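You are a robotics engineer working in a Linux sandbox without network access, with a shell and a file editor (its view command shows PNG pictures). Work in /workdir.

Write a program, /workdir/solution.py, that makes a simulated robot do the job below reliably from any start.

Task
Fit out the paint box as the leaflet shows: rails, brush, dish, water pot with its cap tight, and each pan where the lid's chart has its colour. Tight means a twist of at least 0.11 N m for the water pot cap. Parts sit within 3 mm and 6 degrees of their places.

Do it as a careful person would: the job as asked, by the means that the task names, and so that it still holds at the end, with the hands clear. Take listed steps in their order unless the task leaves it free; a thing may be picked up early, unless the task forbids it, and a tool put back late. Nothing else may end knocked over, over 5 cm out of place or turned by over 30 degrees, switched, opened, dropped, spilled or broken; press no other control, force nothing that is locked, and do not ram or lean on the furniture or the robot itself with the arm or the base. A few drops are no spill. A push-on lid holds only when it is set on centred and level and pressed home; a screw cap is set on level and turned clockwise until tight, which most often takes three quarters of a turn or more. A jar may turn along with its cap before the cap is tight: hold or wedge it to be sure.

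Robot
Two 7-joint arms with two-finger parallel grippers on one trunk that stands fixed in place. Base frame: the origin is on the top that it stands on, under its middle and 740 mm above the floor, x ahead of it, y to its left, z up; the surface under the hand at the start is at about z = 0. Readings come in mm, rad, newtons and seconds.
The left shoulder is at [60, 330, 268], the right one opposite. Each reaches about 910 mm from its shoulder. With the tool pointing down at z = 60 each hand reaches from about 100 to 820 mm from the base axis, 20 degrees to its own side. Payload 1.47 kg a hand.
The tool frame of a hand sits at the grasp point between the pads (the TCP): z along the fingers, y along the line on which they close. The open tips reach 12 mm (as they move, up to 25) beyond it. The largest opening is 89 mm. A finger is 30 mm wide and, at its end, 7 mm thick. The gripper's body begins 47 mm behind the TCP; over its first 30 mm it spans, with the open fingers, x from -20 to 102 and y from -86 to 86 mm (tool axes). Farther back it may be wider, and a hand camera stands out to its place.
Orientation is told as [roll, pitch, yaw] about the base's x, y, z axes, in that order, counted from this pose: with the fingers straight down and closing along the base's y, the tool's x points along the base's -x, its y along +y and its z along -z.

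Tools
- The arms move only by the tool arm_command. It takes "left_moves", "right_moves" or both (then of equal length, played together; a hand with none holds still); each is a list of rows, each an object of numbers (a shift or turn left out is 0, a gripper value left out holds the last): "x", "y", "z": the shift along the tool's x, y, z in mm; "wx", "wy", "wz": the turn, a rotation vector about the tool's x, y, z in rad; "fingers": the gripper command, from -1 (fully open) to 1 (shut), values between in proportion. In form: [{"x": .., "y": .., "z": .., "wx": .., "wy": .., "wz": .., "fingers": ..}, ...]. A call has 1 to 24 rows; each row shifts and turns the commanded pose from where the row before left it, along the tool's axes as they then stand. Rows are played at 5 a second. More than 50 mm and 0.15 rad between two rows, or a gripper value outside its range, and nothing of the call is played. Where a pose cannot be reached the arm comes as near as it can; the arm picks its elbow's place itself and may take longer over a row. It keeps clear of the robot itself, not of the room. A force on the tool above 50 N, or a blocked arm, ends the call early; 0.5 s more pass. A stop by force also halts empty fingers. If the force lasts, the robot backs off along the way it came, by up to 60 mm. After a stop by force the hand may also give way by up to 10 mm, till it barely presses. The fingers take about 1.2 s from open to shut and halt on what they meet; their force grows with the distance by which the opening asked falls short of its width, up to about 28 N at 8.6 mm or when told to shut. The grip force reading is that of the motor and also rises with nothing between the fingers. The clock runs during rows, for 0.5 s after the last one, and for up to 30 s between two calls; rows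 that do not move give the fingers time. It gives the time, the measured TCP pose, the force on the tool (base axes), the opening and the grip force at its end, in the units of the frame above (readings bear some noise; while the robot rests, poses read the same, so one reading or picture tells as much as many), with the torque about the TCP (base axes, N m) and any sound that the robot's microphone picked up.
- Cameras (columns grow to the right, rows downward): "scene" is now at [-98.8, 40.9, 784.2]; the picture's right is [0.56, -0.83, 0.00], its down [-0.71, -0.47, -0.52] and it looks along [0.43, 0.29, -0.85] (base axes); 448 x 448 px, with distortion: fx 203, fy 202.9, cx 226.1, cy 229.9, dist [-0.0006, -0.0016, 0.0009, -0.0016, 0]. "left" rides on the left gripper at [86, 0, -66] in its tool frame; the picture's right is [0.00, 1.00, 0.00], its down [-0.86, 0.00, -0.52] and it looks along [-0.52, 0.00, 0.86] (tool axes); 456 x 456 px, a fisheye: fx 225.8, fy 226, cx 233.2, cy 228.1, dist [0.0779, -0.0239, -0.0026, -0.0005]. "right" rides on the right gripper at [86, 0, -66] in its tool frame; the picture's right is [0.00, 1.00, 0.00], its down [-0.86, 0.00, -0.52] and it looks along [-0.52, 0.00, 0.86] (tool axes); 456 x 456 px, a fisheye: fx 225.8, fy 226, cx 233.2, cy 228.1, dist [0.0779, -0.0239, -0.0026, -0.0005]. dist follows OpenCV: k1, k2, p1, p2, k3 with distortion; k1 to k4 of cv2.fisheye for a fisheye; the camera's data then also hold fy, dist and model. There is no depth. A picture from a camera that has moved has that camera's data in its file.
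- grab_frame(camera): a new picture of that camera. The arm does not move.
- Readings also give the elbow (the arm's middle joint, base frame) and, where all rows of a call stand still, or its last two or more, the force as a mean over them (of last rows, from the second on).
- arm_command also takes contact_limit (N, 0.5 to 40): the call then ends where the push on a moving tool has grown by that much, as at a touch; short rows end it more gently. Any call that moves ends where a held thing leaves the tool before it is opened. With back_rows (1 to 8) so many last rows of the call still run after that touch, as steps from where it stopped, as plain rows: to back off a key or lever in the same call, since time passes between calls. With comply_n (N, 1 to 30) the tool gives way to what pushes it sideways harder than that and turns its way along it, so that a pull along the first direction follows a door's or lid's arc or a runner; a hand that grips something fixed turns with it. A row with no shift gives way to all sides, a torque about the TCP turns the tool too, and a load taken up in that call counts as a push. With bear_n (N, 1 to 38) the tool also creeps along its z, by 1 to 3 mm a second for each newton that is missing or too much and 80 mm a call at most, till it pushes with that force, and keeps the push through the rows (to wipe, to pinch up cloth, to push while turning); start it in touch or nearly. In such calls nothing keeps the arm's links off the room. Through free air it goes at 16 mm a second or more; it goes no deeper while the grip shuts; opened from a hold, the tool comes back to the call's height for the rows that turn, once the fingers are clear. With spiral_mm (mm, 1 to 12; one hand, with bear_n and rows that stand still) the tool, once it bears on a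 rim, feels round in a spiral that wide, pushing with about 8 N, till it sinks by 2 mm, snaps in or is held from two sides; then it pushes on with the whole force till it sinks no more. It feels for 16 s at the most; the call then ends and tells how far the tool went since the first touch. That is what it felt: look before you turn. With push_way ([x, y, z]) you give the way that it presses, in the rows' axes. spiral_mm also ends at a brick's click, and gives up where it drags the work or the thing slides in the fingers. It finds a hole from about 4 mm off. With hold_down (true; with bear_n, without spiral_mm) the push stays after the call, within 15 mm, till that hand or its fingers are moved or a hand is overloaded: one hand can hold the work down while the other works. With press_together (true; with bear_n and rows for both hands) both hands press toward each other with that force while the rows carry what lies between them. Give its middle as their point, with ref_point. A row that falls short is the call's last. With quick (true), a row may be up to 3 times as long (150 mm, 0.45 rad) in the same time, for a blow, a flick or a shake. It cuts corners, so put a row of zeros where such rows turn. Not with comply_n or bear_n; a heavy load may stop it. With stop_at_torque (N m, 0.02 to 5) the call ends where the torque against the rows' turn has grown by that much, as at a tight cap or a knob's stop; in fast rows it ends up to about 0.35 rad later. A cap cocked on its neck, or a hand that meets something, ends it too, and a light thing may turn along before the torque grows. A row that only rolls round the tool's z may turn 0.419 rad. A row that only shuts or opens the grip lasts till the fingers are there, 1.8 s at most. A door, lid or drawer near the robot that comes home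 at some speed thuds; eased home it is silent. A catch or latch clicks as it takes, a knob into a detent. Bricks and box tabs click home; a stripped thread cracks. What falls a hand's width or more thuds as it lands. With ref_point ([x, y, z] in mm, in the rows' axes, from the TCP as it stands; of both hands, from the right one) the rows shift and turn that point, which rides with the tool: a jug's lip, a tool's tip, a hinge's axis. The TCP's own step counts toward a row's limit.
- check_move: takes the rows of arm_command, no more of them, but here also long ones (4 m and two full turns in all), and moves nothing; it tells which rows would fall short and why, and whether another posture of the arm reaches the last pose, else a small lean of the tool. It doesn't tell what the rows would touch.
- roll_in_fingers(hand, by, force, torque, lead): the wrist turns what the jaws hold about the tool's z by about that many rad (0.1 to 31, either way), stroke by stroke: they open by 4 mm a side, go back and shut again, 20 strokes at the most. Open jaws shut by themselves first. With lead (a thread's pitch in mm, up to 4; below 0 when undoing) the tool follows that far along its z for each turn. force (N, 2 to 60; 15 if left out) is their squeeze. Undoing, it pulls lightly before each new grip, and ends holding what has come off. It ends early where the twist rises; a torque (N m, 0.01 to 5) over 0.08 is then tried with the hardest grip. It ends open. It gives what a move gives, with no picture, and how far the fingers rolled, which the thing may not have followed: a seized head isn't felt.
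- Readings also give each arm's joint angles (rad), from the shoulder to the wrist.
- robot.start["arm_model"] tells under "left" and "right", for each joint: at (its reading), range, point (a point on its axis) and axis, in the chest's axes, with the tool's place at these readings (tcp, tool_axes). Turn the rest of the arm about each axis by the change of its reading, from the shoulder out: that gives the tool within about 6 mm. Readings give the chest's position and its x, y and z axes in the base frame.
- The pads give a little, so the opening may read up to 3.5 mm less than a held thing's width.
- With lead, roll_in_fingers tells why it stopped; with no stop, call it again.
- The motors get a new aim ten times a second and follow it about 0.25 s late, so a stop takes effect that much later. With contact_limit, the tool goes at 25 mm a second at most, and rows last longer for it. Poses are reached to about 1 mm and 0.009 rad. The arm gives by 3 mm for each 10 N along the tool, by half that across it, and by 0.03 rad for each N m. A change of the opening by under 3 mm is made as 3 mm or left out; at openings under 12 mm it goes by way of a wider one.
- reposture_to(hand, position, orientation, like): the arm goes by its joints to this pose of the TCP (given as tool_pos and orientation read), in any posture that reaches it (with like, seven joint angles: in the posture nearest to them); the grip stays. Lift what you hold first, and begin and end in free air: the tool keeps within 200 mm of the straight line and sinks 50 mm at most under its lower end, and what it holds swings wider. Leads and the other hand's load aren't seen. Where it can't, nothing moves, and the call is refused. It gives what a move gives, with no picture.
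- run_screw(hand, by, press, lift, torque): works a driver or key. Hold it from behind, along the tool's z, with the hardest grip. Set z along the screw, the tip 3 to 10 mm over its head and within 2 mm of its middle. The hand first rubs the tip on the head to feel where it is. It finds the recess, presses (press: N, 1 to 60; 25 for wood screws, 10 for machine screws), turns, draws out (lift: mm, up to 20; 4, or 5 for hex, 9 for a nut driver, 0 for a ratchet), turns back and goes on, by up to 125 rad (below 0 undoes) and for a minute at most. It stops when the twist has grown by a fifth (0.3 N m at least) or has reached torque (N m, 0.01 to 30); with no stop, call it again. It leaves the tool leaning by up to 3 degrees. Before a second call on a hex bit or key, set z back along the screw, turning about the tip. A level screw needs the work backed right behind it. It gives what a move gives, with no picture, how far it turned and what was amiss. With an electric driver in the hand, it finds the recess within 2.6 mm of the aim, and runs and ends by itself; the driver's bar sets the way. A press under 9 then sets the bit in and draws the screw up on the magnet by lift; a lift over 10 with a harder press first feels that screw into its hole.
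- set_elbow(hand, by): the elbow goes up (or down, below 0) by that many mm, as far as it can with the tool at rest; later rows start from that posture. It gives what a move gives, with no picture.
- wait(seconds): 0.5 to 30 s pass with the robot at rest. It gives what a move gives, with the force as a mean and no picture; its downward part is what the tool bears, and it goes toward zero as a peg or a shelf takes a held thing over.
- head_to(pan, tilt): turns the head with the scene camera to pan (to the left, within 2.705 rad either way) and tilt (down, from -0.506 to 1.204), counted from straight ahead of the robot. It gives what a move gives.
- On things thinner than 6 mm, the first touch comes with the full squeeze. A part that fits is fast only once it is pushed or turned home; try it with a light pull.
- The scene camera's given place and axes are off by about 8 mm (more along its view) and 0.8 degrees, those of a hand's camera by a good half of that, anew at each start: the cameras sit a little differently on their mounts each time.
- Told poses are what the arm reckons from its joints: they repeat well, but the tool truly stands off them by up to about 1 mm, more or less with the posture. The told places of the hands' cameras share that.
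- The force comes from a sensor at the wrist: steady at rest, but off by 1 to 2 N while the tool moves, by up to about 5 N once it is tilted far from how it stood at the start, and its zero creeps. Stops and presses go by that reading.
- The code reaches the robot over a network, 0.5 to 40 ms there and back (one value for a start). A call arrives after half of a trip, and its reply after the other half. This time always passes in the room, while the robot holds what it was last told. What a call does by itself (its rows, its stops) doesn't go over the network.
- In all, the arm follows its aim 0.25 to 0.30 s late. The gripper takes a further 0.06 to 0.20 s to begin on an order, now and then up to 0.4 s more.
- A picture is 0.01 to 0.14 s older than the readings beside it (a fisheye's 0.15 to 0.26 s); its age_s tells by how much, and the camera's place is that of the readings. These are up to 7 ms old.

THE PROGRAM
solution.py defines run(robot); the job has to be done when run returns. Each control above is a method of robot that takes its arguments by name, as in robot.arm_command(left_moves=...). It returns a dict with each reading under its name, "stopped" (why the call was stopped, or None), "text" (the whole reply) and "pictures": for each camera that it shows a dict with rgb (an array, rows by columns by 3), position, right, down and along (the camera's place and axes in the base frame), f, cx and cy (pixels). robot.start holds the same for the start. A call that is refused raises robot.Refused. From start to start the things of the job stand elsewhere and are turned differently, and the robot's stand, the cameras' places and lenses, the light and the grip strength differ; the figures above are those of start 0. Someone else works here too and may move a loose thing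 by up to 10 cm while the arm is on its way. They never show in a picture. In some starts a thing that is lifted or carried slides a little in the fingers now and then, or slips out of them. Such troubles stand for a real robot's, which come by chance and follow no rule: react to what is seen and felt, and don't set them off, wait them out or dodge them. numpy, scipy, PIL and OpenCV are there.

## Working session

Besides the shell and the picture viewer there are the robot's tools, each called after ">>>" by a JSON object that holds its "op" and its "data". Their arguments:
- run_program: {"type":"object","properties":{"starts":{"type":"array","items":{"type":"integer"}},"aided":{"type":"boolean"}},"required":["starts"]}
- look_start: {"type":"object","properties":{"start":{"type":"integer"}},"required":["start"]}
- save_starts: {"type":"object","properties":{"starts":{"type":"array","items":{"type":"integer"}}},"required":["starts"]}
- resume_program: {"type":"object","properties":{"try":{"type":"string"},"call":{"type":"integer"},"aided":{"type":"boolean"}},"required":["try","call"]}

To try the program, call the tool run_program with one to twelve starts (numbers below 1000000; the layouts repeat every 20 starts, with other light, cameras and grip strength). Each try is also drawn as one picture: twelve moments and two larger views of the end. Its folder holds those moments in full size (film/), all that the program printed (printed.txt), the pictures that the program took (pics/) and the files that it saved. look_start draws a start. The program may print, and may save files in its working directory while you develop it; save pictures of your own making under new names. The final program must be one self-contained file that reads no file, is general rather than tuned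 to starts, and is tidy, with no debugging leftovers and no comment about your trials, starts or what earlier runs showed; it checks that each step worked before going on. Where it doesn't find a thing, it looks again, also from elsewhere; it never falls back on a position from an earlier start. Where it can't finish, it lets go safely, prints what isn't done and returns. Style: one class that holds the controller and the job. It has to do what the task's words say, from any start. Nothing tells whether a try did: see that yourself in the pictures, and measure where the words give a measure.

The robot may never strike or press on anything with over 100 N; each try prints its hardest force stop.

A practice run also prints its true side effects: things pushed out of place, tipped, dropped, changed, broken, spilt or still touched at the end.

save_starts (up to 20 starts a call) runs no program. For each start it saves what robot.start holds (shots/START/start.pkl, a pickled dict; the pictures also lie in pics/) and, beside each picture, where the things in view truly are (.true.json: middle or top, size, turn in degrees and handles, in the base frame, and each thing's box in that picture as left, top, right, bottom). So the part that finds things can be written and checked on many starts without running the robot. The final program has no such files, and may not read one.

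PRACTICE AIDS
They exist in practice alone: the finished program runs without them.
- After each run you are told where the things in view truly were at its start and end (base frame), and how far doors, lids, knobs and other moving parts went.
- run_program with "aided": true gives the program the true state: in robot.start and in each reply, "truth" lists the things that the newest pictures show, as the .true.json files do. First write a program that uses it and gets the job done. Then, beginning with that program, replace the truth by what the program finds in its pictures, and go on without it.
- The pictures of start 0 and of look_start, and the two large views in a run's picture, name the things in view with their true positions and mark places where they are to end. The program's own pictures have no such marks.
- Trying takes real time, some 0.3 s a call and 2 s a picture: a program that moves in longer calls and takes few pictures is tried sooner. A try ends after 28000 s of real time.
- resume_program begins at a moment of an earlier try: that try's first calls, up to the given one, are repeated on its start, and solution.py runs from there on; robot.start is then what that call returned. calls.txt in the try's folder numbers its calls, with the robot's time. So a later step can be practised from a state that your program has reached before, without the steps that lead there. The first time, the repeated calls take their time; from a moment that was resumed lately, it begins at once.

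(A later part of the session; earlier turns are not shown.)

```bash
cd /workdir; for d in $(ls -d runs/* | tail -2); do echo $d; grep -v '^  #' $d/log.txt | cut -c1-200 | head -150; done
```

```text
runs/015_start21
floor 13.00
   cand back rail 0.51 <328.0 629.8 9.0 89.1> [0.93 0.84]
   cand back rail 0.48 <328.0 149.8 9.0 89.1> [0.79 0.82]
   cand back rail 0.37 <328.0 656.8 9.0 89.1> [0.70 0.67]
   cand back rail 0.37 <328.0 603.8 9.0 89.1> [0.72 0.63]
   cand back rail 0.36 <328.0 176.8 9.0 89.1> [0.60 0.62]
   cand back rail 0.35 <328.0 123.8 9.0 89.1> [0.40 0.67]
   cand front rail 0.48 <328.0 149.8 9.0 89.1> [0.79 0.82]
   cand front rail 0.36 <328.0 176.8 9.0 89.1> [0.60 0.62]
   cand front rail 0.35 <328.0 123.8 9.0 89.1> [0.40 0.67]
   cand brush 0.49 <404.0 632.3 9.0 90.9> [0.39 0.75]
   cand brush 0.40 <404.0 648.3 9.0 90.9> [0.37 0.62]
   cand brush 0.38 <404.0 675.3 9.0 -90.8> [0.36 0.51]
   cand brush 0.36 <403.0 617.3 9.0 90.9> [0.33 0.54]
   cand brush 0.27 <404.0 691.3 9.0 -90.8> [0.28 0.47]
   cand brush 0.23 <404.0 602.3 9.0 90.9> [0.29 0.46]
   cand brush 0.52 <400.0 630.3 17.2 90.9> [0.40 0.84]
   cand brush 0.41 <400.0 646.3 17.2 90.9> [0.41 0.60]
   cand brush 0.37 <400.0 675.3 17.2 -90.8> [0.36 0.54]
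   cand brush 0.35 <399.0 660.3 17.2 -90.8> [0.30 0.48]
   cand brush 0.34 <400.0 614.3 17.2 90.9> [0.32 0.57]
   cand brush 0.26 <400.0 691.3 17.2 -90.8> [0.20 0.43]
   cand brush 0.20 <400.0 598.3 17.2 90.9> [0.20 0.43]
   cand pan 1 of the back rail 0.60 <190.0 219.8 9.0 91.7> [0.69 0.93]
   cand pan 2 of the back rail 0.48 <254.0 129.8 9.0 91.7> [0.58 0.72]
   cand pan 3 of the back rail 0.35 <189.0 620.8 9.0 91.7> [0.69 0.71]
   cand pan 4 of the back rail 0.39 <190.0 100.8 9.0 91.7> [0.91 0.69]
   cand pan 5 of the back rail 0.48 <255.0 590.8 9.0 91.7> [0.76 0.57]
   cand pan 1 of the front rail 0.61 <189.0 680.8 9.0 91.7> [0.86 0.80]
   cand pan 2 of the front rail 0.43 <255.0 189.8 9.0 91.7> [0.84 0.79]
   cand pan 3 of the front rail 0.41 <190.0 560.8 9.0 91.7> [0.75 0.63]
   cand pan 4 of the front rail 0.62 <190.0 159.8 9.0 91.7> [0.74 0.76]
   cand pan 5 of the front rail 0.66 <255.0 650.8 9.0 91.7> [0.94 0.93]
   cand dish 0.59 <405.0 76.8 9.0 86.9> [0.81 0.45]
   cand water pot 0.49 <405.0 199.8 9.0 -0.0> [0.76 0.79]
   cand cap 0.71 <405.0 140.8 9.0 -0.0> [0.89 0.92]
fix [-1.07 1.74 0.64 -3.19 -4.66 10.16 -0.44 -1.84 -0.65 -0.42] <228.0 390.8 13.0 90.0> [129.31 113.09 93.15] [0.95 0.82 0.64]
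===== back rail <327.4 630.5 9.0 90.1> [0.75 0.75 0.77]
hover <328.0 629.8 9.0 90.1> 0.85
box <227.9 390.1 13.7 90.0>
held (0.1 0.3 0.2 | -0.0 -0.0 0.1) 0.85 (0.1 0.3 0.2 | -0.0 -0.0 0.1) 0.85
felt (0.3 0.0 -0.6 | 0.3 -0.0 -0.3)
sits (-0.1 -0.4 0.0 | 0.0 0.0 -0.0) 0.98 <227.6 390.3 13.6 90.0>
===== front rail <327.6 150.3 9.0 90.2> [0.75 0.75 0.77]
hover <327.6 150.2 9.0 90.1> 0.87
box <227.5 390.4 14.2 89.8>
held (0.1 0.3 0.0 | -0.0 -0.0 0.1) 0.86 (0.1 0.3 0.0 | -0.0 -0.1 0.1) 0.86
felt (0.8 -0.2 -1.2 | 0.0 -0.1 0.2)
sits (0.3 -0.5 -0.0 | -0.0 0.0 0.1) 0.94 <227.8 390.7 13.9 89.9>
===== brush <399.9 629.9 17.2 89.9> [0.65 0.20 0.17]
hover <400.2 630.0 17.2 89.7> 0.73
box <227.8 390.6 13.7 89.9>
held (-0.3 0.1 0.0 | -0.0 0.0 0.1) 0.75 (-1.6 0.1 0.7 | 0.0 2.1 0.1) 0.87
felt (0.2 -0.2 -0.8 | 0.0 -0.1 0.1)
sits (0.3 0.3 0.0 | -0.0 0.0 0.6) 0.65 <227.7 390.3 13.8 89.9>
===== pan 1 of the back rail <188.9 221.1 9.0 89.5> [0.39 0.18 0.62]
hover <189.3 220.1 9.0 89.7> 0.95
box <227.9 390.1 13.9 90.1>
held (0.8 0.1 0.1 | 0.0 -0.0 0.0) 0.70 (2.7 0.1 -1.2 | 0.0 -6.6 -0.0) 0.92
felt (-0.1 -0.0 0.6 | 0.1 0.1 0.2)
sits (2.7 0.1 -0.0 | 0.0 0.0 2.1) 0.50 <227.6 390.3 13.9 90.0>
hover <257.8 371.8 24.5 90.7> 0.52
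hover <257.8 371.0 24.5 90.8> 0.44
===== pan 2 of the back rail <254.4 130.5 9.0 89.2> [0.96 0.46 0.72]
hover <254.5 130.2 9.0 90.7> 0.75
box <227.8 390.2 13.7 90.0>
held (-2.1 -0.0 0.2 | 0.0 -0.0 -0.1) 0.63 (-5.2 0.5 3.9 | -0.0 -0.5 0.3) 0.82
felt (0.7 0.0 4.6 | 0.0 -0.0 -0.3)
hover <257.4 394.6 28.4 89.0> 0.19
===== pan 3 of the back rail <188.8 620.1 9.0 90.6> [0.78 0.15 0.12]
hover <189.8 619.6 9.0 90.1> 0.95
box <227.7 391.0 14.0 89.9>
held (1.1 0.2 0.3 | 0.0 -0.1 0.0) 0.35 (0.4 -0.0 1.9 | -0.0 -5.1 0.0) 0.94
felt (0.1 0.1 1.1 | 0.3 0.0 0.1)
sits (0.2 0.1 -0.0 | -0.0 -0.0 0.5) 0.75 <227.3 390.5 13.7 89.9>
===== pan 4 of the back rail <189.2 100.2 9.0 90.0> [0.96 0.48 0.08]
hover <190.1 100.9 9.0 92.0> 0.70
box <227.5 391.0 13.7 89.8>
held (-0.9 -0.1 0.1 | 0.0 -0.1 -0.1) 0.56 (-2.3 -0.1 6.2 | 0.0 -12.6 -0.3) 0.70
felt (-0.6 -0.7 -0.1 | 0.1 -0.4 -0.3)
sits (-1.2 -0.4 0.0 | -0.0 0.0 -0.6) 0.77 <227.5 391.0 13.5 89.9>
===== pan 5 of the back rail <254.3 590.2 9.0 92.0> [0.87 0.73 0.05]
hover <254.2 589.3 9.0 89.5> 0.90
box <227.5 391.2 13.3 89.9>
held (1.3 -0.2 0.3 | -0.0 -0.1 -0.0) 0.42 (0.9 0.1 1.4 | -0.0 -5.1 0.1) 0.87
felt (0.3 0.5 0.9 | -0.0 0.0 0.1)
sits (-0.1 1.0 -0.0 | 0.0 0.0 0.4) 0.74 <227.1 390.9 12.9 89.9>
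===== pan 1 of the front rail <188.9 681.0 9.0 90.2> [0.17 0.16 0.16]
hover <189.6 680.3 9.0 90.6> 0.97
box <226.5 390.1 14.4 90.1>
held (0.1 0.2 0.3 | -0.0 -0.0 -0.1) 0.63 (0.0 0.3 1.0 | 0.0 -6.6 -0.0) 0.90
felt (0.9 -0.7 -0.1 | -0.2 -0.0 -0.3)
sits (-0.3 -0.6 -0.0 | -0.0 -0.0 -0.3) 0.93 <227.3 390.5 14.7 90.1>
===== pan 2 of the front rail <254.1 190.9 9.0 91.3> [0.46 0.27 0.17]
hover <254.7 190.5 9.0 90.2> 0.91
box <226.9 390.2 14.4 90.0>
held (0.1 -0.1 0.2 | 0.0 -0.1 -0.1) 0.62 (0.7 -0.1 0.3 | 0.0 -5.3 -0.2) 0.94
felt (1.9 0.3 -0.9 | -0.2 -0.5 -0.3)
sits (-0.1 0.5 -0.0 | -0.0 0.0 -0.0) 0.25 <228.3 390.4 14.4 89.9>
hover <197.8 397.9 23.3 90.4> 0.24
===== pan 3 of the front rail <188.5 560.0 9.0 90.5> [0.24 0.62 0.23]
hover <189.9 559.9 9.0 90.2> 0.83
box <228.3 390.7 13.9 89.9>
held (0.7 0.1 0.2 | -0.0 -0.0 -0.1) 0.65 (1.9 -0.0 -0.5 | 0.0 -6.6 -0.0) 0.88
felt (-0.1 0.4 1.0 | 0.1 -0.2 0.1)
sits (1.9 0.8 0.0 | 0.0 0.0 -2.5) 0.22 <228.3 390.4 14.1 89.8>
hover <198.0 426.7 24.9 91.4> 0.23
===== pan 4 of the front rail <189.1 160.5 9.0 90.6> [0.15 0.60 0.62]
hover <189.8 160.6 9.0 90.0> 0.91
box <228.3 391.0 13.6 89.7>
held (-2.0 -0.2 0.2 | -0.0 -0.0 0.1) 0.70 (-0.4 -0.4 4.5 | 0.0 -15.6 -0.1) 0.69
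felt (-1.0 0.9 -0.2 | -0.1 0.1 0.1)
sits (0.0 1.6 -0.0 | 0.0 0.0 -0.3) 0.95 <228.5 391.0 13.9 89.9>
===== pan 5 of the front rail <254.5 650.6 9.0 90.3> [0.20 0.32 0.76]
hover <254.5 650.2 9.0 90.8> 0.88
LOST
   cand pan 5 of the front rail 0.66 <247.1 628.1 9.0 91.7> [0.95 0.93]
hover <246.8 627.2 9.0 91.6> 0.87
box <228.6 391.1 13.8 89.9>
held (0.3 -0.0 0.2 | 0.0 -0.1 -0.1) 0.68 (1.1 0.0 0.2 | 0.0 -5.7 -0.0) 0.93
felt (0.9 0.1 -0.7 | 0.1 -0.2 0.5)
sits (-0.3 0.6 -0.0 | -0.0 0.0 0.5) 0.87 <228.6 390.5 13.5 89.9>
===== dish <404.3 75.2 9.0 89.7> [0.95 0.95 0.95]
hover <405.1 75.7 9.0 90.0> 0.77
box <229.4 392.1 13.5 89.7>
held (0.5 0.3 -0.0 | -0.0 -0.0 -0.2) 0.54 (-0.3 0.3 -0.7 | 0.0 2.7 0.1) 0.60
felt (-0.2 -0.4 4.8 | -0.4 -0.0 -0.2)
hover <200.7 320.0 18.3 92.3> 0.58
hover <201.8 320.9 18.3 90.3> 0.46
===== water pot <405.4 200.6 9.0 -0.7> [0.30 0.50 0.70]
hover <405.7 201.2 9.0 91.2> 0.15
   cand water pot 0.53 <407.4 192.6 9.0 -0.0> [0.62]
hover <406.2 193.3 9.0 -0.1> 0.69
box None
runs/015_start22
floor 13.00
   cand back rail 0.58 <328.3 628.9 9.0 89.1> [0.99 0.93]
   cand back rail 0.53 <327.3 149.9 9.0 89.1> [0.89 0.87]
   cand back rail 0.42 <328.3 655.9 9.0 89.1> [0.73 0.70]
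   cand back rail 0.41 <327.3 602.9 9.0 89.1> [0.75 0.71]
   cand back rail 0.39 <327.3 122.9 9.0 89.1> [0.65 0.71]
   cand back rail 0.39 <328.3 175.9 9.0 89.1> [0.72 0.67]
   cand front rail 0.53 <327.3 149.9 9.0 89.1> [0.89 0.87]
   cand front rail 0.39 <327.3 122.9 9.0 89.1> [0.65 0.71]
   cand front rail 0.39 <328.3 175.9 9.0 89.1> [0.72 0.67]
   cand brush 0.52 <404.3 631.4 9.0 90.9> [0.50 0.81]
   cand brush 0.42 <404.3 647.4 9.0 90.9> [0.37 0.54]
   cand brush 0.39 <404.3 674.4 9.0 -90.8> [0.38 0.49]
   cand brush 0.39 <403.3 616.4 9.0 90.9> [0.35 0.61]
   cand brush 0.28 <404.3 690.4 9.0 -90.8> [0.22 0.48]
   cand brush 0.24 <404.3 601.4 9.0 90.9> [0.27 0.51]
   cand brush 0.55 <400.3 630.4 17.2 90.9> [0.46 0.88]
   cand brush 0.42 <400.3 646.4 17.2 90.9> [0.36 0.54]
   cand brush 0.39 <400.3 673.4 17.2 -90.8> [0.41 0.50]
   cand brush 0.37 <400.3 614.4 17.2 90.9> [0.32 0.64]
   cand brush 0.28 <399.3 688.4 17.2 -87.2> [0.23 0.44]
   cand brush 0.22 <399.3 599.4 17.2 87.3> [0.23 0.50]
   cand pan 1 of the back rail 0.63 <190.3 219.9 9.0 91.7> [0.82 0.92]
   cand pan 2 of the back rail 0.53 <254.3 129.9 9.0 91.7> [0.86 0.86]
   cand pan 3 of the back rail 0.37 <190.3 619.9 9.0 91.7> [0.69 0.63]
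   cand pan 4 of the back rail 0.39 <190.3 99.9 9.0 91.7> [0.89 0.65]
   cand pan 5 of the back rail 0.53 <255.3 589.9 9.0 91.7> [0.75 0.73]
   cand pan 1 of the front rail 0.69 <189.3 679.9 9.0 91.7> [0.91 0.87]
   cand pan 2 of the front rail 0.57 <254.3 189.9 9.0 91.7> [0.91 0.86]
   cand pan 3 of the front rail 0.45 <190.3 559.9 9.0 91.7> [0.68 0.75]
   cand pan 4 of the front rail 0.63 <189.3 159.9 9.0 91.7> [0.91 0.88]
   cand pan 5 of the front rail 0.73 <255.3 649.9 9.0 91.7> [0.96 0.96]
   cand dish 0.63 <404.3 74.9 9.0 86.9> [0.86 0.48]
   cand water pot 0.51 <405.3 199.9 9.0 -0.0> [0.83 0.88]
   cand water pot 0.15 <420.3 200.9 9.0 -0.0> [0.16 0.50]
   cand cap 0.72 <404.3 139.9 9.0 -0.0> [0.96 0.96]
fix [1.60 3.37 -5.06 -1.23 -8.18 5.40 -0.41 -1.47 -1.05 -0.01] <228.1 390.4 13.0 89.9> [123.26 111.89 97.92] [0.90 0.77 0.64]
===== back rail <327.9 629.4 9.0 89.8> [0.75 0.75 0.77]
hover <327.9 629.6 9.0 89.9> 0.97
box <228.0 390.2 13.4 89.9>
held (0.1 0.0 0.3 | 0.0 -0.1 0.1) 0.87 (0.1 0.0 0.3 | -0.0 -0.2 0.1) 0.87
felt (0.5 0.1 -0.2 | 0.0 0.2 -0.1)
sits (0.4 -0.0 0.0 | -0.0 0.0 -0.2) 0.99 <227.8 390.2 13.5 89.9>
===== front rail <327.3 149.5 9.0 90.0> [0.75 0.75 0.77]
hover <327.8 149.4 9.0 90.0> 0.91
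box <228.1 390.1 13.5 90.0>
held (1.3 0.2 -0.1 | -0.0 -0.0 0.1) 0.85 (1.3 0.2 -0.2 | -0.0 -0.1 0.1) 0.85
felt (0.8 -0.4 -0.3 | 0.1 0.1 0.0)
sits (0.4 -0.4 0.0 | 0.0 0.0 -0.1) 0.97 <228.2 390.2 13.2 90.1>
===== brush <400.1 629.1 17.2 89.7> [0.65 0.20 0.17]
hover <400.3 629.7 17.2 89.7> 0.75
box <228.4 390.0 13.3 90.0>
held (-0.1 0.1 0.1 | -0.0 -0.0 0.0) 0.75 (-1.1 0.2 1.2 | -0.0 0.8 -0.1) 0.86
felt (0.4 0.3 -0.5 | -0.1 -0.0 -0.1)
sits (0.3 -0.2 -0.0 | 0.0 0.0 -0.8) 0.49 <228.3 390.3 13.6 90.0>
===== pan 1 of the back rail <189.3 220.6 9.0 90.1> [0.37 0.18 0.58]
hover <186.6 221.2 9.0 83.3> 0.00
   cand pan 1 of the back rail 0.62 <229.0 253.2 9.0 91.7> [0.89 0.88]
hover <229.1 253.4 9.0 87.4> 0.92
box <228.2 390.0 13.3 90.1>
held (0.4 0.4 0.2 | -0.0 -0.0 0.0) 0.66 (1.4 0.3 -0.1 | -0.0 -6.2 0.3) 0.98
felt (0.5 0.9 -0.4 | -0.3 -0.0 0.3)
sits (-0.2 0.6 -0.0 | -0.0 0.0 0.2) 1.00 <227.4 389.8 13.1 90.0>
===== pan 2 of the back rail <254.3 129.6 9.0 89.8> [0.95 0.45 0.72]
hover <254.7 129.2 9.0 90.3> 0.46
   cand pan 2 of the back rail 0.61 <255.3 128.6 9.0 91.7> [0.46]
hover <254.6 129.5 9.0 89.1> 0.64
box <227.4 390.2 13.2 90.0>
held (0.7 0.0 0.1 | -0.0 -0.0 -0.0) 0.42 (-5.0 0.1 6.1 | -0.0 -1.4 0.0) 0.84
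felt (0.3 0.9 10.0 | 0.0 -0.1 -0.1)
hover <257.0 395.0 33.2 85.8> 0.42
===== pan 3 of the back rail <189.7 619.7 9.0 88.8> [0.78 0.14 0.11]
hover <190.1 619.7 9.0 89.9> 0.90
box <227.3 390.0 13.5 89.9>
held (0.3 0.5 0.2 | 0.0 -0.1 -0.1) 0.52 (-1.1 0.6 2.4 | -0.0 -4.0 -0.1) 0.94
felt (-0.3 -0.2 1.9 | 0.1 0.2 -0.3)
sits (0.6 -0.4 0.0 | 0.0 -0.0 -0.2) 0.74 <227.7 390.2 14.1 90.0>
===== pan 4 of the back rail <188.9 99.6 9.0 90.1> [0.95 0.46 0.08]
hover <189.9 100.6 9.0 90.4> 0.74
box <227.4 390.5 13.2 89.8>
held (-1.9 -0.0 0.1 | -0.0 0.0 0.1) 0.71 (-4.6 0.2 2.5 | 0.0 2.9 0.1) 0.78
felt (-0.4 -0.7 -0.6 | -0.2 -0.2 0.1)
sits (-0.1 -0.2 -0.0 | -0.0 -0.0 0.9) 0.92 <227.2 390.6 13.4 89.8>
===== pan 5 of the back rail <254.5 589.3 9.0 91.6> [0.90 0.77 0.04]
hover <254.6 589.3 9.0 90.0> 0.85
box <227.7 390.8 13.1 89.8>
held (2.0 0.0 0.2 | 0.0 -0.0 -0.0) 0.62 (-6.0 -0.3 8.1 | 0.0 -0.3 -0.2) 0.84
felt (1.2 -1.3 11.5 | 0.0 0.2 -0.1)
hover <259.3 479.4 34.6 89.9> 0.60
hover <256.7 479.1 34.6 89.4> 0.72
hover <257.7 478.6 34.6 90.1> 0.63
===== pan 1 of the front rail <189.4 680.1 9.0 89.7> [0.17 0.16 0.16]
hover <190.1 679.7 9.0 89.4> 0.96
box <227.5 390.1 13.3 90.0>
held (0.3 -0.1 0.1 | -0.0 -0.0 0.1) 0.62 (1.9 -0.1 -1.4 | -0.0 -3.8 -0.0) 0.80
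felt (-0.5 -0.4 -1.1 | -0.1 0.2 0.2)
sits (0.2 -1.2 -0.0 | -0.0 -0.0 -1.4) 0.77 <227.2 390.2 13.6 90.0>
===== pan 2 of the front rail <254.0 190.3 9.0 90.9> [0.46 0.26 0.17]
hover <255.0 190.0 9.0 89.9> 0.77
box <227.6 390.1 13.5 90.0>
held (0.1 -0.0 0.2 | 0.0 -0.1 -0.1) 0.65 (0.1 0.1 0.8 | -0.0 -4.7 0.0) 0.92
felt (1.6 0.5 0.6 | -0.1 0.1 -0.2)
sits (0.7 0.5 -0.0 | 0.0 -0.0 2.2) 0.09 <228.4 390.3 13.4 90.0>
hover <197.9 397.0 24.0 90.1> 0.07
===== pan 3 of the front rail <189.0 559.2 9.0 89.8> [0.23 0.61 0.23]
hover <189.7 559.4 9.0 89.9> 0.87
box <228.4 390.6 13.6 90.0>
held (0.9 0.3 0.2 | 0.0 -0.1 -0.0) 0.43 (0.8 0.4 1.3 | -0.0 -5.6 0.0) 0.94
felt (0.4 0.1 0.6 | -0.2 -0.4 0.4)
sits (-0.3 0.0 -0.0 | 0.0 0.0 0.7) 0.51 <228.5 390.2 13.3 90.0>
===== pan 4 of the front rail <189.1 160.0 9.0 89.7> [0.12 0.57 0.58]
hover <189.6 159.6 9.0 89.9> 0.94
box <228.8 390.8 13.2 89.9>
held (-1.1 0.1 0.1 | 0.0 0.1 0.0) 0.67 (0.4 0.1 6.6 | 0.0 -20.0 -0.1) 0.67
felt (1.2 -0.8 3.5 | -0.0 -0.1 -0.1)
hover <199.5 450.4 26.7 85.1> 0.48
===== pan 5 of the front rail <254.6 649.7 9.0 88.7> [0.19 0.31 0.74]
hover <254.8 650.0 9.0 90.2> 0.88
box <228.7 390.9 13.4 89.9>
held (0.4 0.4 0.2 | 0.0 -0.1 -0.1) 0.44 (0.3 0.5 1.3 | 0.0 -5.2 -0.1) 0.92
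felt (0.8 -0.2 1.0 | -0.2 0.0 0.2)
sits (0.2 -0.5 -0.0 | -0.0 -0.0 -0.5) 0.87 <228.4 391.0 12.7 89.8>
===== dish <403.9 74.5 9.0 89.9> [0.95 0.95 0.95]
hover <404.5 74.6 9.0 89.8> 0.86
box <228.8 390.5 13.3 89.9>
held (-0.4 -0.2 0.3 | -0.0 0.0 -0.7) 0.67 (-2.1 -0.2 2.0 | -0.0 1.2 -0.3) 0.65
felt (-0.1 -0.1 1.1 | 0.4 -0.1 -0.1)
sits (-0.9 0.1 0.0 | 0.0 -0.0 -0.2) 0.69 <228.3 390.1 12.8 89.9>
===== water pot <405.5 200.3 9.0 -0.7> [0.30 0.50 0.70]
hover <404.4 199.9 9.0 90.4> 0.65
box <228.5 390.4 12.8 89.9>
held (-0.6 -0.1 0.2 | -0.0 -0.0 -0.1) 0.62 (-0.0 -0.1 1.1 | 0.0 -2.9 -0.1) 0.62
felt (0.1 -0.0 0.4 | -0.0 0.2 0.0)
sits (-0.1 1.1 -0.0 | 0.0 0.0 0.6) 0.88 <228.2 390.5 12.7 89.9>
===== cap <404.5 139.5 9.0 0.0> [0.95 0.95 0.95]
hover <404.6 139.9 9.0 89.9> 0.89
box <228.8 390.1 12.9 89.9>
held (-0.1 0.2 -0.0 | 0.0 0.0 0.0) 0.61 (-1.6 0.3 1.4 | 0.0 2.8 0.0) 0.75
felt (-0.1 0.9 -0.4 | -0.0 0.1 0.0)
sits (-0.6 0.5 0.0 | -0.0 -0.0 -0.0) 0.85 <228.9 390.8 13.2 89.9>
```

```bash
cd /workdir; sec(){ awk -v p="$2" '/^=====/{on=index($0,p)} on' $1/log.txt | sed 's/0 /& /g;s/  */ /g; s/\(\.[0-9]\)0\b/\1/g' | cut -c1-${3:-250}; }; sec runs/015_start21 dish; sec runs/015_start21 "pan 5 of the front" | head -22;  sec runs/015_start22 "cap" | tail -12; grep -B4 '^floor' runs/015_start22/log.txt
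```

```text
===== dish <404.3 75.2 9.0 89.7> [0.95 0.95 0.95]
 #417 549.5 left_moves=6 [299.0 329.3 109.5] [0.0 -0.01 1.57] F[0.2 0.3 -0.2] T[-0.05 0.03 -0.01] op34.1 q[1.47 0.77 -1.87 2.6 -2.27 -1.03 0.51] 
 #418 550.4 reposture_to [299.4 330.3 110.4] [-0.0 0.0 1.57] F[0.3 0.3 -0.2] T[-0.04 0.05 -0.02] op34.1 q[1.54 0.59 -1.88 2.57 -2.41 -0.91 0.67] 
 #419 check 'every row is in reach'
 #420 check 'every row is in reach'
 #421 553.8 left_moves=14 [404.8 74.9 84.0] [-0.0 0.0 3.14] F[0.5 0.2 -0.3] T[-0.02 0.07 -0.01] op64.1 q[1.51 1.25 -1.52 1.88 -1.87 -1.42 2.8] 
 #422 look, real 896
hover <405.1 75.7 9.0 90.0> 0.77
 #423 554.8 left_moves=2 [405.0 76.0 62.6] [-0.0 0.0 -3.14] F[0.4 0.5 0.0] T[-0.07 0.06 -0.01] op64.1 q[1.5 1.26 -1.48 1.9 -1.84 -1.39 2.79] 
 #424 556.3 left_moves=5 contact_limit=5 [405.3 75.5 41.0] [-0.0 0.0 -3.14] F[0.5 0.3 0.0] T[-0.04 0.07 -0.01] op64.1 q[1.5 1.3 -1.45 1.91 -1.79 -1.37 2.77] 
 #425 558.2 left_moves=1 [405.1 75.5 41.1] [0.0 0.0 3.14] F[0.2 0.3 -0.2] T[-0.05 0.02 0.0] op49.9 q[1.5 1.29 -1.44 1.91 -1.79 -1.36 2.77] 
 #426 559.7 left_moves=5 [405.0 75.2 85.5] [0.0 0.0 3.14] F[0.5 0.4 -0.5] T[-0.06 0.07 -0.02] op49.9 q[1.51 1.24 -1.52 1.89 -1.87 -1.42 2.79] 
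 #427 562.7 left_moves=12 [199.6 316.4 85.7] [0.0 -0.01 3.14] F[0.4 0.1 -0.5] T[-0.01 0.05 -0.01] op49.9 q[1.68 1.04 -2.12 2.99 -2.2 -1.13 1.82] 
 #428 look, real 906
box <229.4 392.1 13.5 89.7>
held (0.5 0.3 -0.0 | -0.0 -0.0 -0.2) 0.54 (-0.3 0.3 -0.7 | 0.0 2.7 0.1) 0.6
 #429 564.1 left_moves=4 [200.2 318.2 59.8] [0.0 0.01 -3.14] F[0.2 0.3 -0.8] T[-0.04 0.03 -0.01] op49.9 q[1.65 0.98 -2.04 3.04 -2.09 -1.02 1.75] 
 #430 565.8 left_moves=7 contact_limit=3 [200.9 318.9 50.7] [-0.0 -0.01 3.14] F[-0.1 0.0 0.1] T[-0.03 0.08 -0.02] op49.9 q[1.62 0.94 -1.98 3.04 -2.05 -0.99 1.73] stopped in row 6 (left hand): touch
 #431 566.8 left_moves=2 bear_n=4 [200.9 318.9 50.6] [-0.0 -0.0 3.14] F[-1.9 -0.1 6.9] T[0.03 0.01 -0.03] op49.9 q[1.62 0.94 -1.98 3.04 -2.05 -0.98 1.73] 
 #432 568.4 left_moves=17 bear_n=4 contact_limit=5 [200.9 319.0 50.7] [-0.0 -0.0 3.14] F[0.2 0.3 0.5] T[-0.02 0.08 -0.01] op49.9 q[1.62 0.94 -1.98 3.04 -2.05 -0.99 1.73] stopped in row 6 (left hand): touch
 #433 569.4 left_moves=2 bear_n=4 [200.9 319.0 50.6] [-0.0 -0.0 3.14] F[-0.6 0.0 3.4] T[0.01 0.04 -0.02] op49.9 q[1.62 0.94 -1.98 3.04 -2.05 -0.99 1.73] 
 #434 570.8 left_moves=17 bear_n=4 contact_limit=5 [200.5 318.0 50.6] [-0.01 -0.0 3.14] F[0.2 0.2 0.8] T[0.0 0.06 0.0] op49.9 q[1.63 0.95 -1.98 3.04 -2.05 -0.99 1.74] stopped in row 5 (left hand): touch
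 #435 571.7 left_moves=2 bear_n=4 [200.5 318.0 50.5] [-0.01 0.0 3.14] F[-1.2 -0.1 6.9] T[0.04 0.05 -0.03] op49.9 q[1.63 0.95 -1.98 3.04 -2.04 -0.99 1.74] 
 #436 573.0 left_moves=17 bear_n=4 contact_limit=5 [200.6 319.0 50.5] [-0.01 -0.0 3.14] F[0.1 0.1 0.5] T[-0.02 0.06 0.0] op49.9 q[1.62 0.95 -1.98 3.04 -2.05 -0.99 1.73] stopped in row 4 (left hand): touch
 #437 574.0 left_moves=2 bear_n=4 [200.7 319.0 50.4] [-0.01 0.0 3.14] F[-0.4 0.0 3.4] T[0.01 0.04 -0.02] op49.9 q[1.63 0.95 -1.98 3.04 -2.05 -0.99 1.73] 
 #438 574.9 left_moves=2 bear_n=7 [200.7 319.0 50.4] [-0.01 0.0 3.14] F[-1.3 0.0 7.0] T[0.02 0.05 -0.03] op49.9 q[1.63 0.95 -1.98 3.04 -2.05 -0.99 1.73] 
felt (-0.2 -0.4 4.8 | -0.4 -0.0 -0.2)
 #439 576.8 left_moves=1 [200.7 319.1 50.4] [-0.01 -0.0 3.14] F[0.8 0.2 -0.3] T[-0.04 0.11 0.0] op54.0 q[1.62 0.95 -1.98 3.04 -2.05 -0.99 1.73] 
 #440 578.1 left_moves=4 [201.2 319.1 83.5] [0.0 0.0 3.14] F[0.5 0.0 -0.1] T[0.02 0.07 -0.02] op54.0 q[1.67 1.04 -2.12 3.0 -2.18 -1.12 1.79] 
 #441 581.2 left_moves=12 [299.9 330.0 109.8] [0.0 -0.0 1.57] F[0.3 0.2 0.0] T[-0.02 0.05 -0.01] op54.0 q[1.57 0.5 -1.87 2.55 -2.49 -0.86 0.78] 
 #442 check 'every row is in reach'
 #443 check 'every row is in reach'
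 #444 584.5 left_moves=14 [199.8 318.1 84.0] [0.0 0.01 3.13] F[0.6 -0.1 -0.3] T[0.01 0.08 -0.01] op64.1 q[1.66 1.05 -2.13 3.01 -2.18 -1.13 1.78] 
 #445 look, real 940
hover <200.7 320.0 18.3 92.3> 0.58
 #446 585.4 left_moves=1 [200.5 320.3 72.0] [-0.0 -0.0 -3.1] F[0.3 -0.5 0.3] T[0.08 0.04 0.0] op64.1 q[1.64 1.02 -2.07 3.02 -2.14 -1.08 1.81] 
 #447 586.9 left_moves=5 contact_limit=5 [200.8 320.4 50.3] [-0.0 -0.0 -3.1] F[0.6 0.3 0.2] T[-0.02 0.1 -0.01] op64.1 q[1.61 0.95 -1.98 3.04 -2.04 -0.99 1.75] 
 #448 589.1 left_moves=1 [202.1 324.0 55.1] [-0.0 0.01 -3.12] F[-3.7 15.7 16.2] T[0.09 -0.07 -0.41] op26.4 q[1.6 0.96 -2.01 3.04 -2.06 -1.0 1.73] 
 #449 591.4 left_moves=1 [202.2 323.8 55.3] [-0.01 0.01 -3.12] F[1.1 -1.5 1.2] T[0.01 0.02 -0.06] op58.3 q[1.6 0.96 -2.01 3.04 -2.06 -1.0 1.73] 
 #450 592.8 left_moves=4 [200.2 320.2 80.1] [0.0 -0.01 -3.11] F[0.3 0.1 -0.2] T[-0.02 0.05 -0.02] op58.3 q[1.64 1.04 -2.1 3.0 -2.17 -1.12 1.81] 
 #451 593.9 left_moves=3 [201.5 320.5 84.3] [0.01 -0.0 -3.1] F[0.3 0.1 -0.3] T[-0.01 0.04 -0.01] op58.3 q[1.63 1.04 -2.12 3.0 -2.18 -1.13 1.8] 
 #452 596.8 left_moves=12 [299.5 329.7 109.8] [-0.0 -0.01 1.57] F[0.3 0.1 -0.3] T[-0.02 0.04 -0.02] op58.3 q[1.58 0.53 -1.88 2.56 -2.48 -0.87 0.76] 
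 #453 check 'every row is in reach'
 #454 check 'every row is in reach'
 #455 600.2 left_moves=14 [201.2 319.5 84.9] [0.0 -0.0 -3.1] F[0.5 -0.1 -0.1] T[0.01 0.08 -0.01] op64.3 q[1.64 1.06 -2.11 3.0 -2.18 -1.14 1.82] 
 #456 look, real 966
hover <201.8 320.9 18.3 90.3> 0.46
 #457 603.6 left_moves=12 [299.7 330.7 110.3] [-0.0 0.01 1.57] F[0.3 0.1 -0.2] T[-0.02 0.04 -0.01] op64.3 q[1.57 0.49 -1.88 2.56 -2.49 -0.86 0.77] 
 #458 605.5 left_moves=7 [299.5 200.5 196.9] [-0.0 -0.01 1.57] F[0.3 -0.3 -0.2] T[0.05 0.05 -0.01] op88.8 q[1.94 0.81 -1.98 2.35 -2.39 -1.28 1.12] 
 #459 look, real 975
 #460 608.9 left_moves=14 [325.6 140.4 218.4] [0.0 0.01 -0.01] F[0.5 -0.1 -0.2] T[0.01 0.09 -0.02] op88.8 q[1.95 0.37 -1.6 2.04 -2.73 -1.15 0.16] 
 #461 look, real 980
 #462 613.0 left_moves=17 [325.3 641.8 216.8] [-0.01 -0.01 -0.0] F[0.7 -0.3 -0.1] T[0.04 0.1 -0.01] op88.8 q[-0.09 0.52 -1.11 1.7 -2.65 -1.24 -1.32] 
 #463 look, real 986
 #464 616.4 left_moves=14 [302.0 681.6 198.1] [0.01 -0.01 1.56] F[0.6 -0.1 -0.3] T[0.02 0.09 -0.02] op88.8 q[-0.11 0.82 -1.42 1.7 -2.32 -1.37 -0.1] 
 #465 look, real 991
 #466 620.4 left_moves=11 [301.2 329.5 111.0] [-0.01 -0.0 1.58] F[0.4 0.0 -0.1] T[0.0 0.07 -0.02] op88.8 q[1.4 0.97 -1.88 2.63 -2.12 -1.19 0.35] 
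 #467 621.6 reposture_to [300.0 329.7 110.0] [0.0 0.01 1.57] F[0.6 -0.5 -0.3] T[0.07 0.09 -0.02] op88.8 q[1.53 0.58 -1.87 2.57 -2.41 -0.92 0.67] 
===== pan 5 of the front rail <254.5 650.6 9.0 90.3> [0.2 0.32 0.76]
 #375 495.6 left_moves=5 [299.1 328.9 109.5] [0.0 -0.0 1.57] F[0.3 0.2 0.4] T[-0.04 0.06 -0.01] op34.1 q[1.52 0.64 -1.87 2.58 -2.37 -0.94 0.62] 
 #376 check 'every row is in reach'
 #377 check 'every row is in reach'
 #378 498.5 left_moves=12 [255.3 651.5 83.9] [0.0 0.0 1.58] F[0.3 -0.3 -0.2] T[0.05 0.05 -0.01] op43.9 q[-0.2 0.64 -1.12 2.05 -2.42 -0.93 -0.14] 
 #379 look, real 809
hover <254.5 650.2 9.0 90.8> 0.88
 #380 499.5 left_moves=2 [255.3 649.6 63.5] [-0.01 0.0 1.58] F[0.2 -0.1 -0.1] T[0.02 0.02 -0.01] op43.9 q[-0.23 0.65 -1.07 2.08 -2.37 -0.88 -0.17] 
 #381 501.0 left_moves=5 contact_limit=5 [253.8 650.5 41.3] [0.0 0.0 1.58] F[0.5 -0.2 0.1] T[0.02 0.08 -0.01] op43.9 q[-0.27 0.69 -1.02 2.08 -2.33 -0.84 -0.21] 
 #382 502.4 left_moves=1 [253.8 650.4 41.4] [0.0 0.0 1.58] F[0.5 0.0 0.0] T[-0.01 0.08 -0.01] op30.0 q[-0.27 0.69 -1.02 2.08 -2.33 -0.84 -0.21] 
 #383 503.9 left_moves=5 [254.0 650.5 85.8] [0.0 0.0 1.58] F[0.4 -0.1 -0.3] T[0.01 0.07 -0.02] op30.0 q[-0.19 0.63 -1.13 2.05 -2.42 -0.93 -0.13] 
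 #384 505.0 left_moves=8 [226.6 564.8 84.1] [-0.01 -0.0 1.58] F[0.4 -0.2 0.0] T[0.02 0.06 -0.01] op0.0 q[0.2 0.38 -1.37 2.39 -2.57 -0.75 -0.02] stopped in row 4 (left hand): the held thing left the tool; the commanded pose is now the measured one
 #385 look, real 820
LOST
 #386 507.2 left_moves=8 [300.3 329.4 110.2] [0.0 0.0 1.57] F[0.8 0.2 0.0] T[-0.03 0.11 -0.02] op0.0 q[1.49 0.68 -1.87 2.58 -2.33 -0.97 0.58] 
 #387 508.0 reposture_to [300.1 329.9 109.8] [0.0 0.01 1.57] F[0.2 -0.1 0.1] T[0.01 0.03 -0.01] op0.0 q[1.52 0.59 -1.86 2.57 -2.4 -0.92 0.67] 
 #388 509.9 left_moves=7 [299.2 200.2 197.3] [-0.01 -0.01 1.57] F[0.4 0.0 -0.2] T[0.01 0.06 -0.01] op88.8 q[1.9 0.88 -1.99 2.36 -2.34 -1.33 1.06] 
 #389 look, real 828
 #390 513.3 left_moves=14 [325.1 140.5 217.8] [-0.01 0.0 -0.0] F[0.4 0.2 -0.1] T[-0.03 0.06 -0.01] op88.8 q[1.96 0.43 -1.67 2.06 -2.66 -1.17 0.08] 
 #391 look, real 832
 #392 517.4 left_moves=17 [325.9 640.5 218.3] [0.0 0.0 -0.0] F[0.3 -0.3 0.1] T[0.05 0.04 -0.01] op88.8 q[-0.07 0.51 -1.11 1.7 -2.66 -1.24 -1.3] 
 #393 look, real 838
 #479 628.0 left_moves=2 [257.9 317.2 78.3] [0.0 0.0 -3.14] F[0.1 0.0 -0.8] T[-0.01 0.04 -0.02] op29.9 q[1.54 0.91 -1.9 2.81 -2.1 -1.05 1.9] 
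 #480 630.0 left_moves=6 contact_limit=3 [257.9 315.5 66.8] [0.0 0.0 -3.14] F[0.4 -0.1 -0.2] T[-0.04 0.1 -0.02] op29.9 q[1.52 0.9 -1.86 2.83 -2.06 -1.02 1.88] stopped in row 6 (left hand): touch
 #481 631.0 left_moves=2 bear_n=4 [258.0 315.5 66.7] [0.0 0.0 -3.14] F[-0.7 0.0 5.4] T[-0.02 0.14 -0.02] op29.9 q[1.52 0.9 -1.85 2.83 -2.06 -1.02 1.88] 
 #482 631.9 left_moves=2 bear_n=7 [258.0 315.5 66.6] [0.0 0.0 -3.14] F[-1.5 -0.1 8.8] T[-0.01 0.15 -0.02] op29.9 q[1.52 0.89 -1.85 2.83 -2.06 -1.02 1.88] 
felt (-0.1 0.9 -0.4 | -0.0 0.1 0.0)
 #483 636.9 left_moves=22 bear_n=5 stop_at_torque=0.15 [258.3 316.2 65.4] [0.0 0.01 0.27] F[-2.2 -0.1 7.6] T[0.0 0.04 0.01] op29.9 q[1.89 0.23 -1.98 2.69 -2.75 -0.59 -0.15] 
 #484 673.9 roll_in_fingers by=9 force=15 torque=0.2 lead=3.0 [257.4 316.3 64.5] [0.0 0.0 -0.24] F[-0.1 -0.2 -0.4] T[0.01 0.01 -0.02] op45.7 q[1.6 0.63 -1.88 2.79 -2.24 -0.81 -1.3] fingers rolled: 6.632 strokes: 5 stopped: the twist at the wrist rose
 #485 675.0 left_moves=3 [257.5 315.8 84.6] [0.0 0.0 -0.24] F[0.1 -0.1 -0.7] T[0.0 0.04 -0.02] op45.7 q[1.66 0.69 -1.97 2.77 -2.29 -0.89 -1.27] 
 #486 look, real 1099
sits (-0.6 0.5 0.0 | -0.0 -0.0 -0.0) 0.85 <228.9 390.8 13.2 89.9>
 #487 678.4 left_moves=14 [300.1 330.5 110.4] [0.0 -0.0 1.57] F[-0.1 -0.4 -0.9] T[0.06 0.0 -0.02] op45.7 q[1.33 1.14 -1.88 2.65 -2.04 -1.33 0.25] 
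 #488 679.8 reposture_to [300.2 330.4 109.7] [0.0 0.0 1.57] F[-0.1 0.0 -0.7] T[-0.01 0.0 -0.02] op45.7 q[1.52 0.58 -1.87 2.57 -2.41 -0.91 0.67] 
  #17 33.6  left_moves=14 [258.10 419.20 85.40] [-0.00 0.00 1.58] F[-0.30 -0.30 0.00] T[0.04 -0.03 0.00] op88.90 q[1.24 0.40 -1.92 2.64 -2.56 -0.73 0.42] 
  #18 look, real 49
  #19 37.2  left_moves=16 contact_limit=3 [257.90 422.90 38.20] [0.00 -0.01 1.57] F[-0.50 -0.30 1.00] T[0.06 -0.07 0.01] op11.90 q[0.87 0.32 -1.52 2.67 -2.50 -0.55 0.35] stopped in row 14 (left hand): touch
  #20 38.1  left_moves=2 bear_n=3 [257.90 422.90 38.20] [0.00 -0.01 1.57] F[-0.70 -0.50 4.00] T[0.00 -0.02 0.01] op11.90 q[0.87 0.32 -1.52 2.67 -2.49 -0.55 0.35] 
floor 13.00
```

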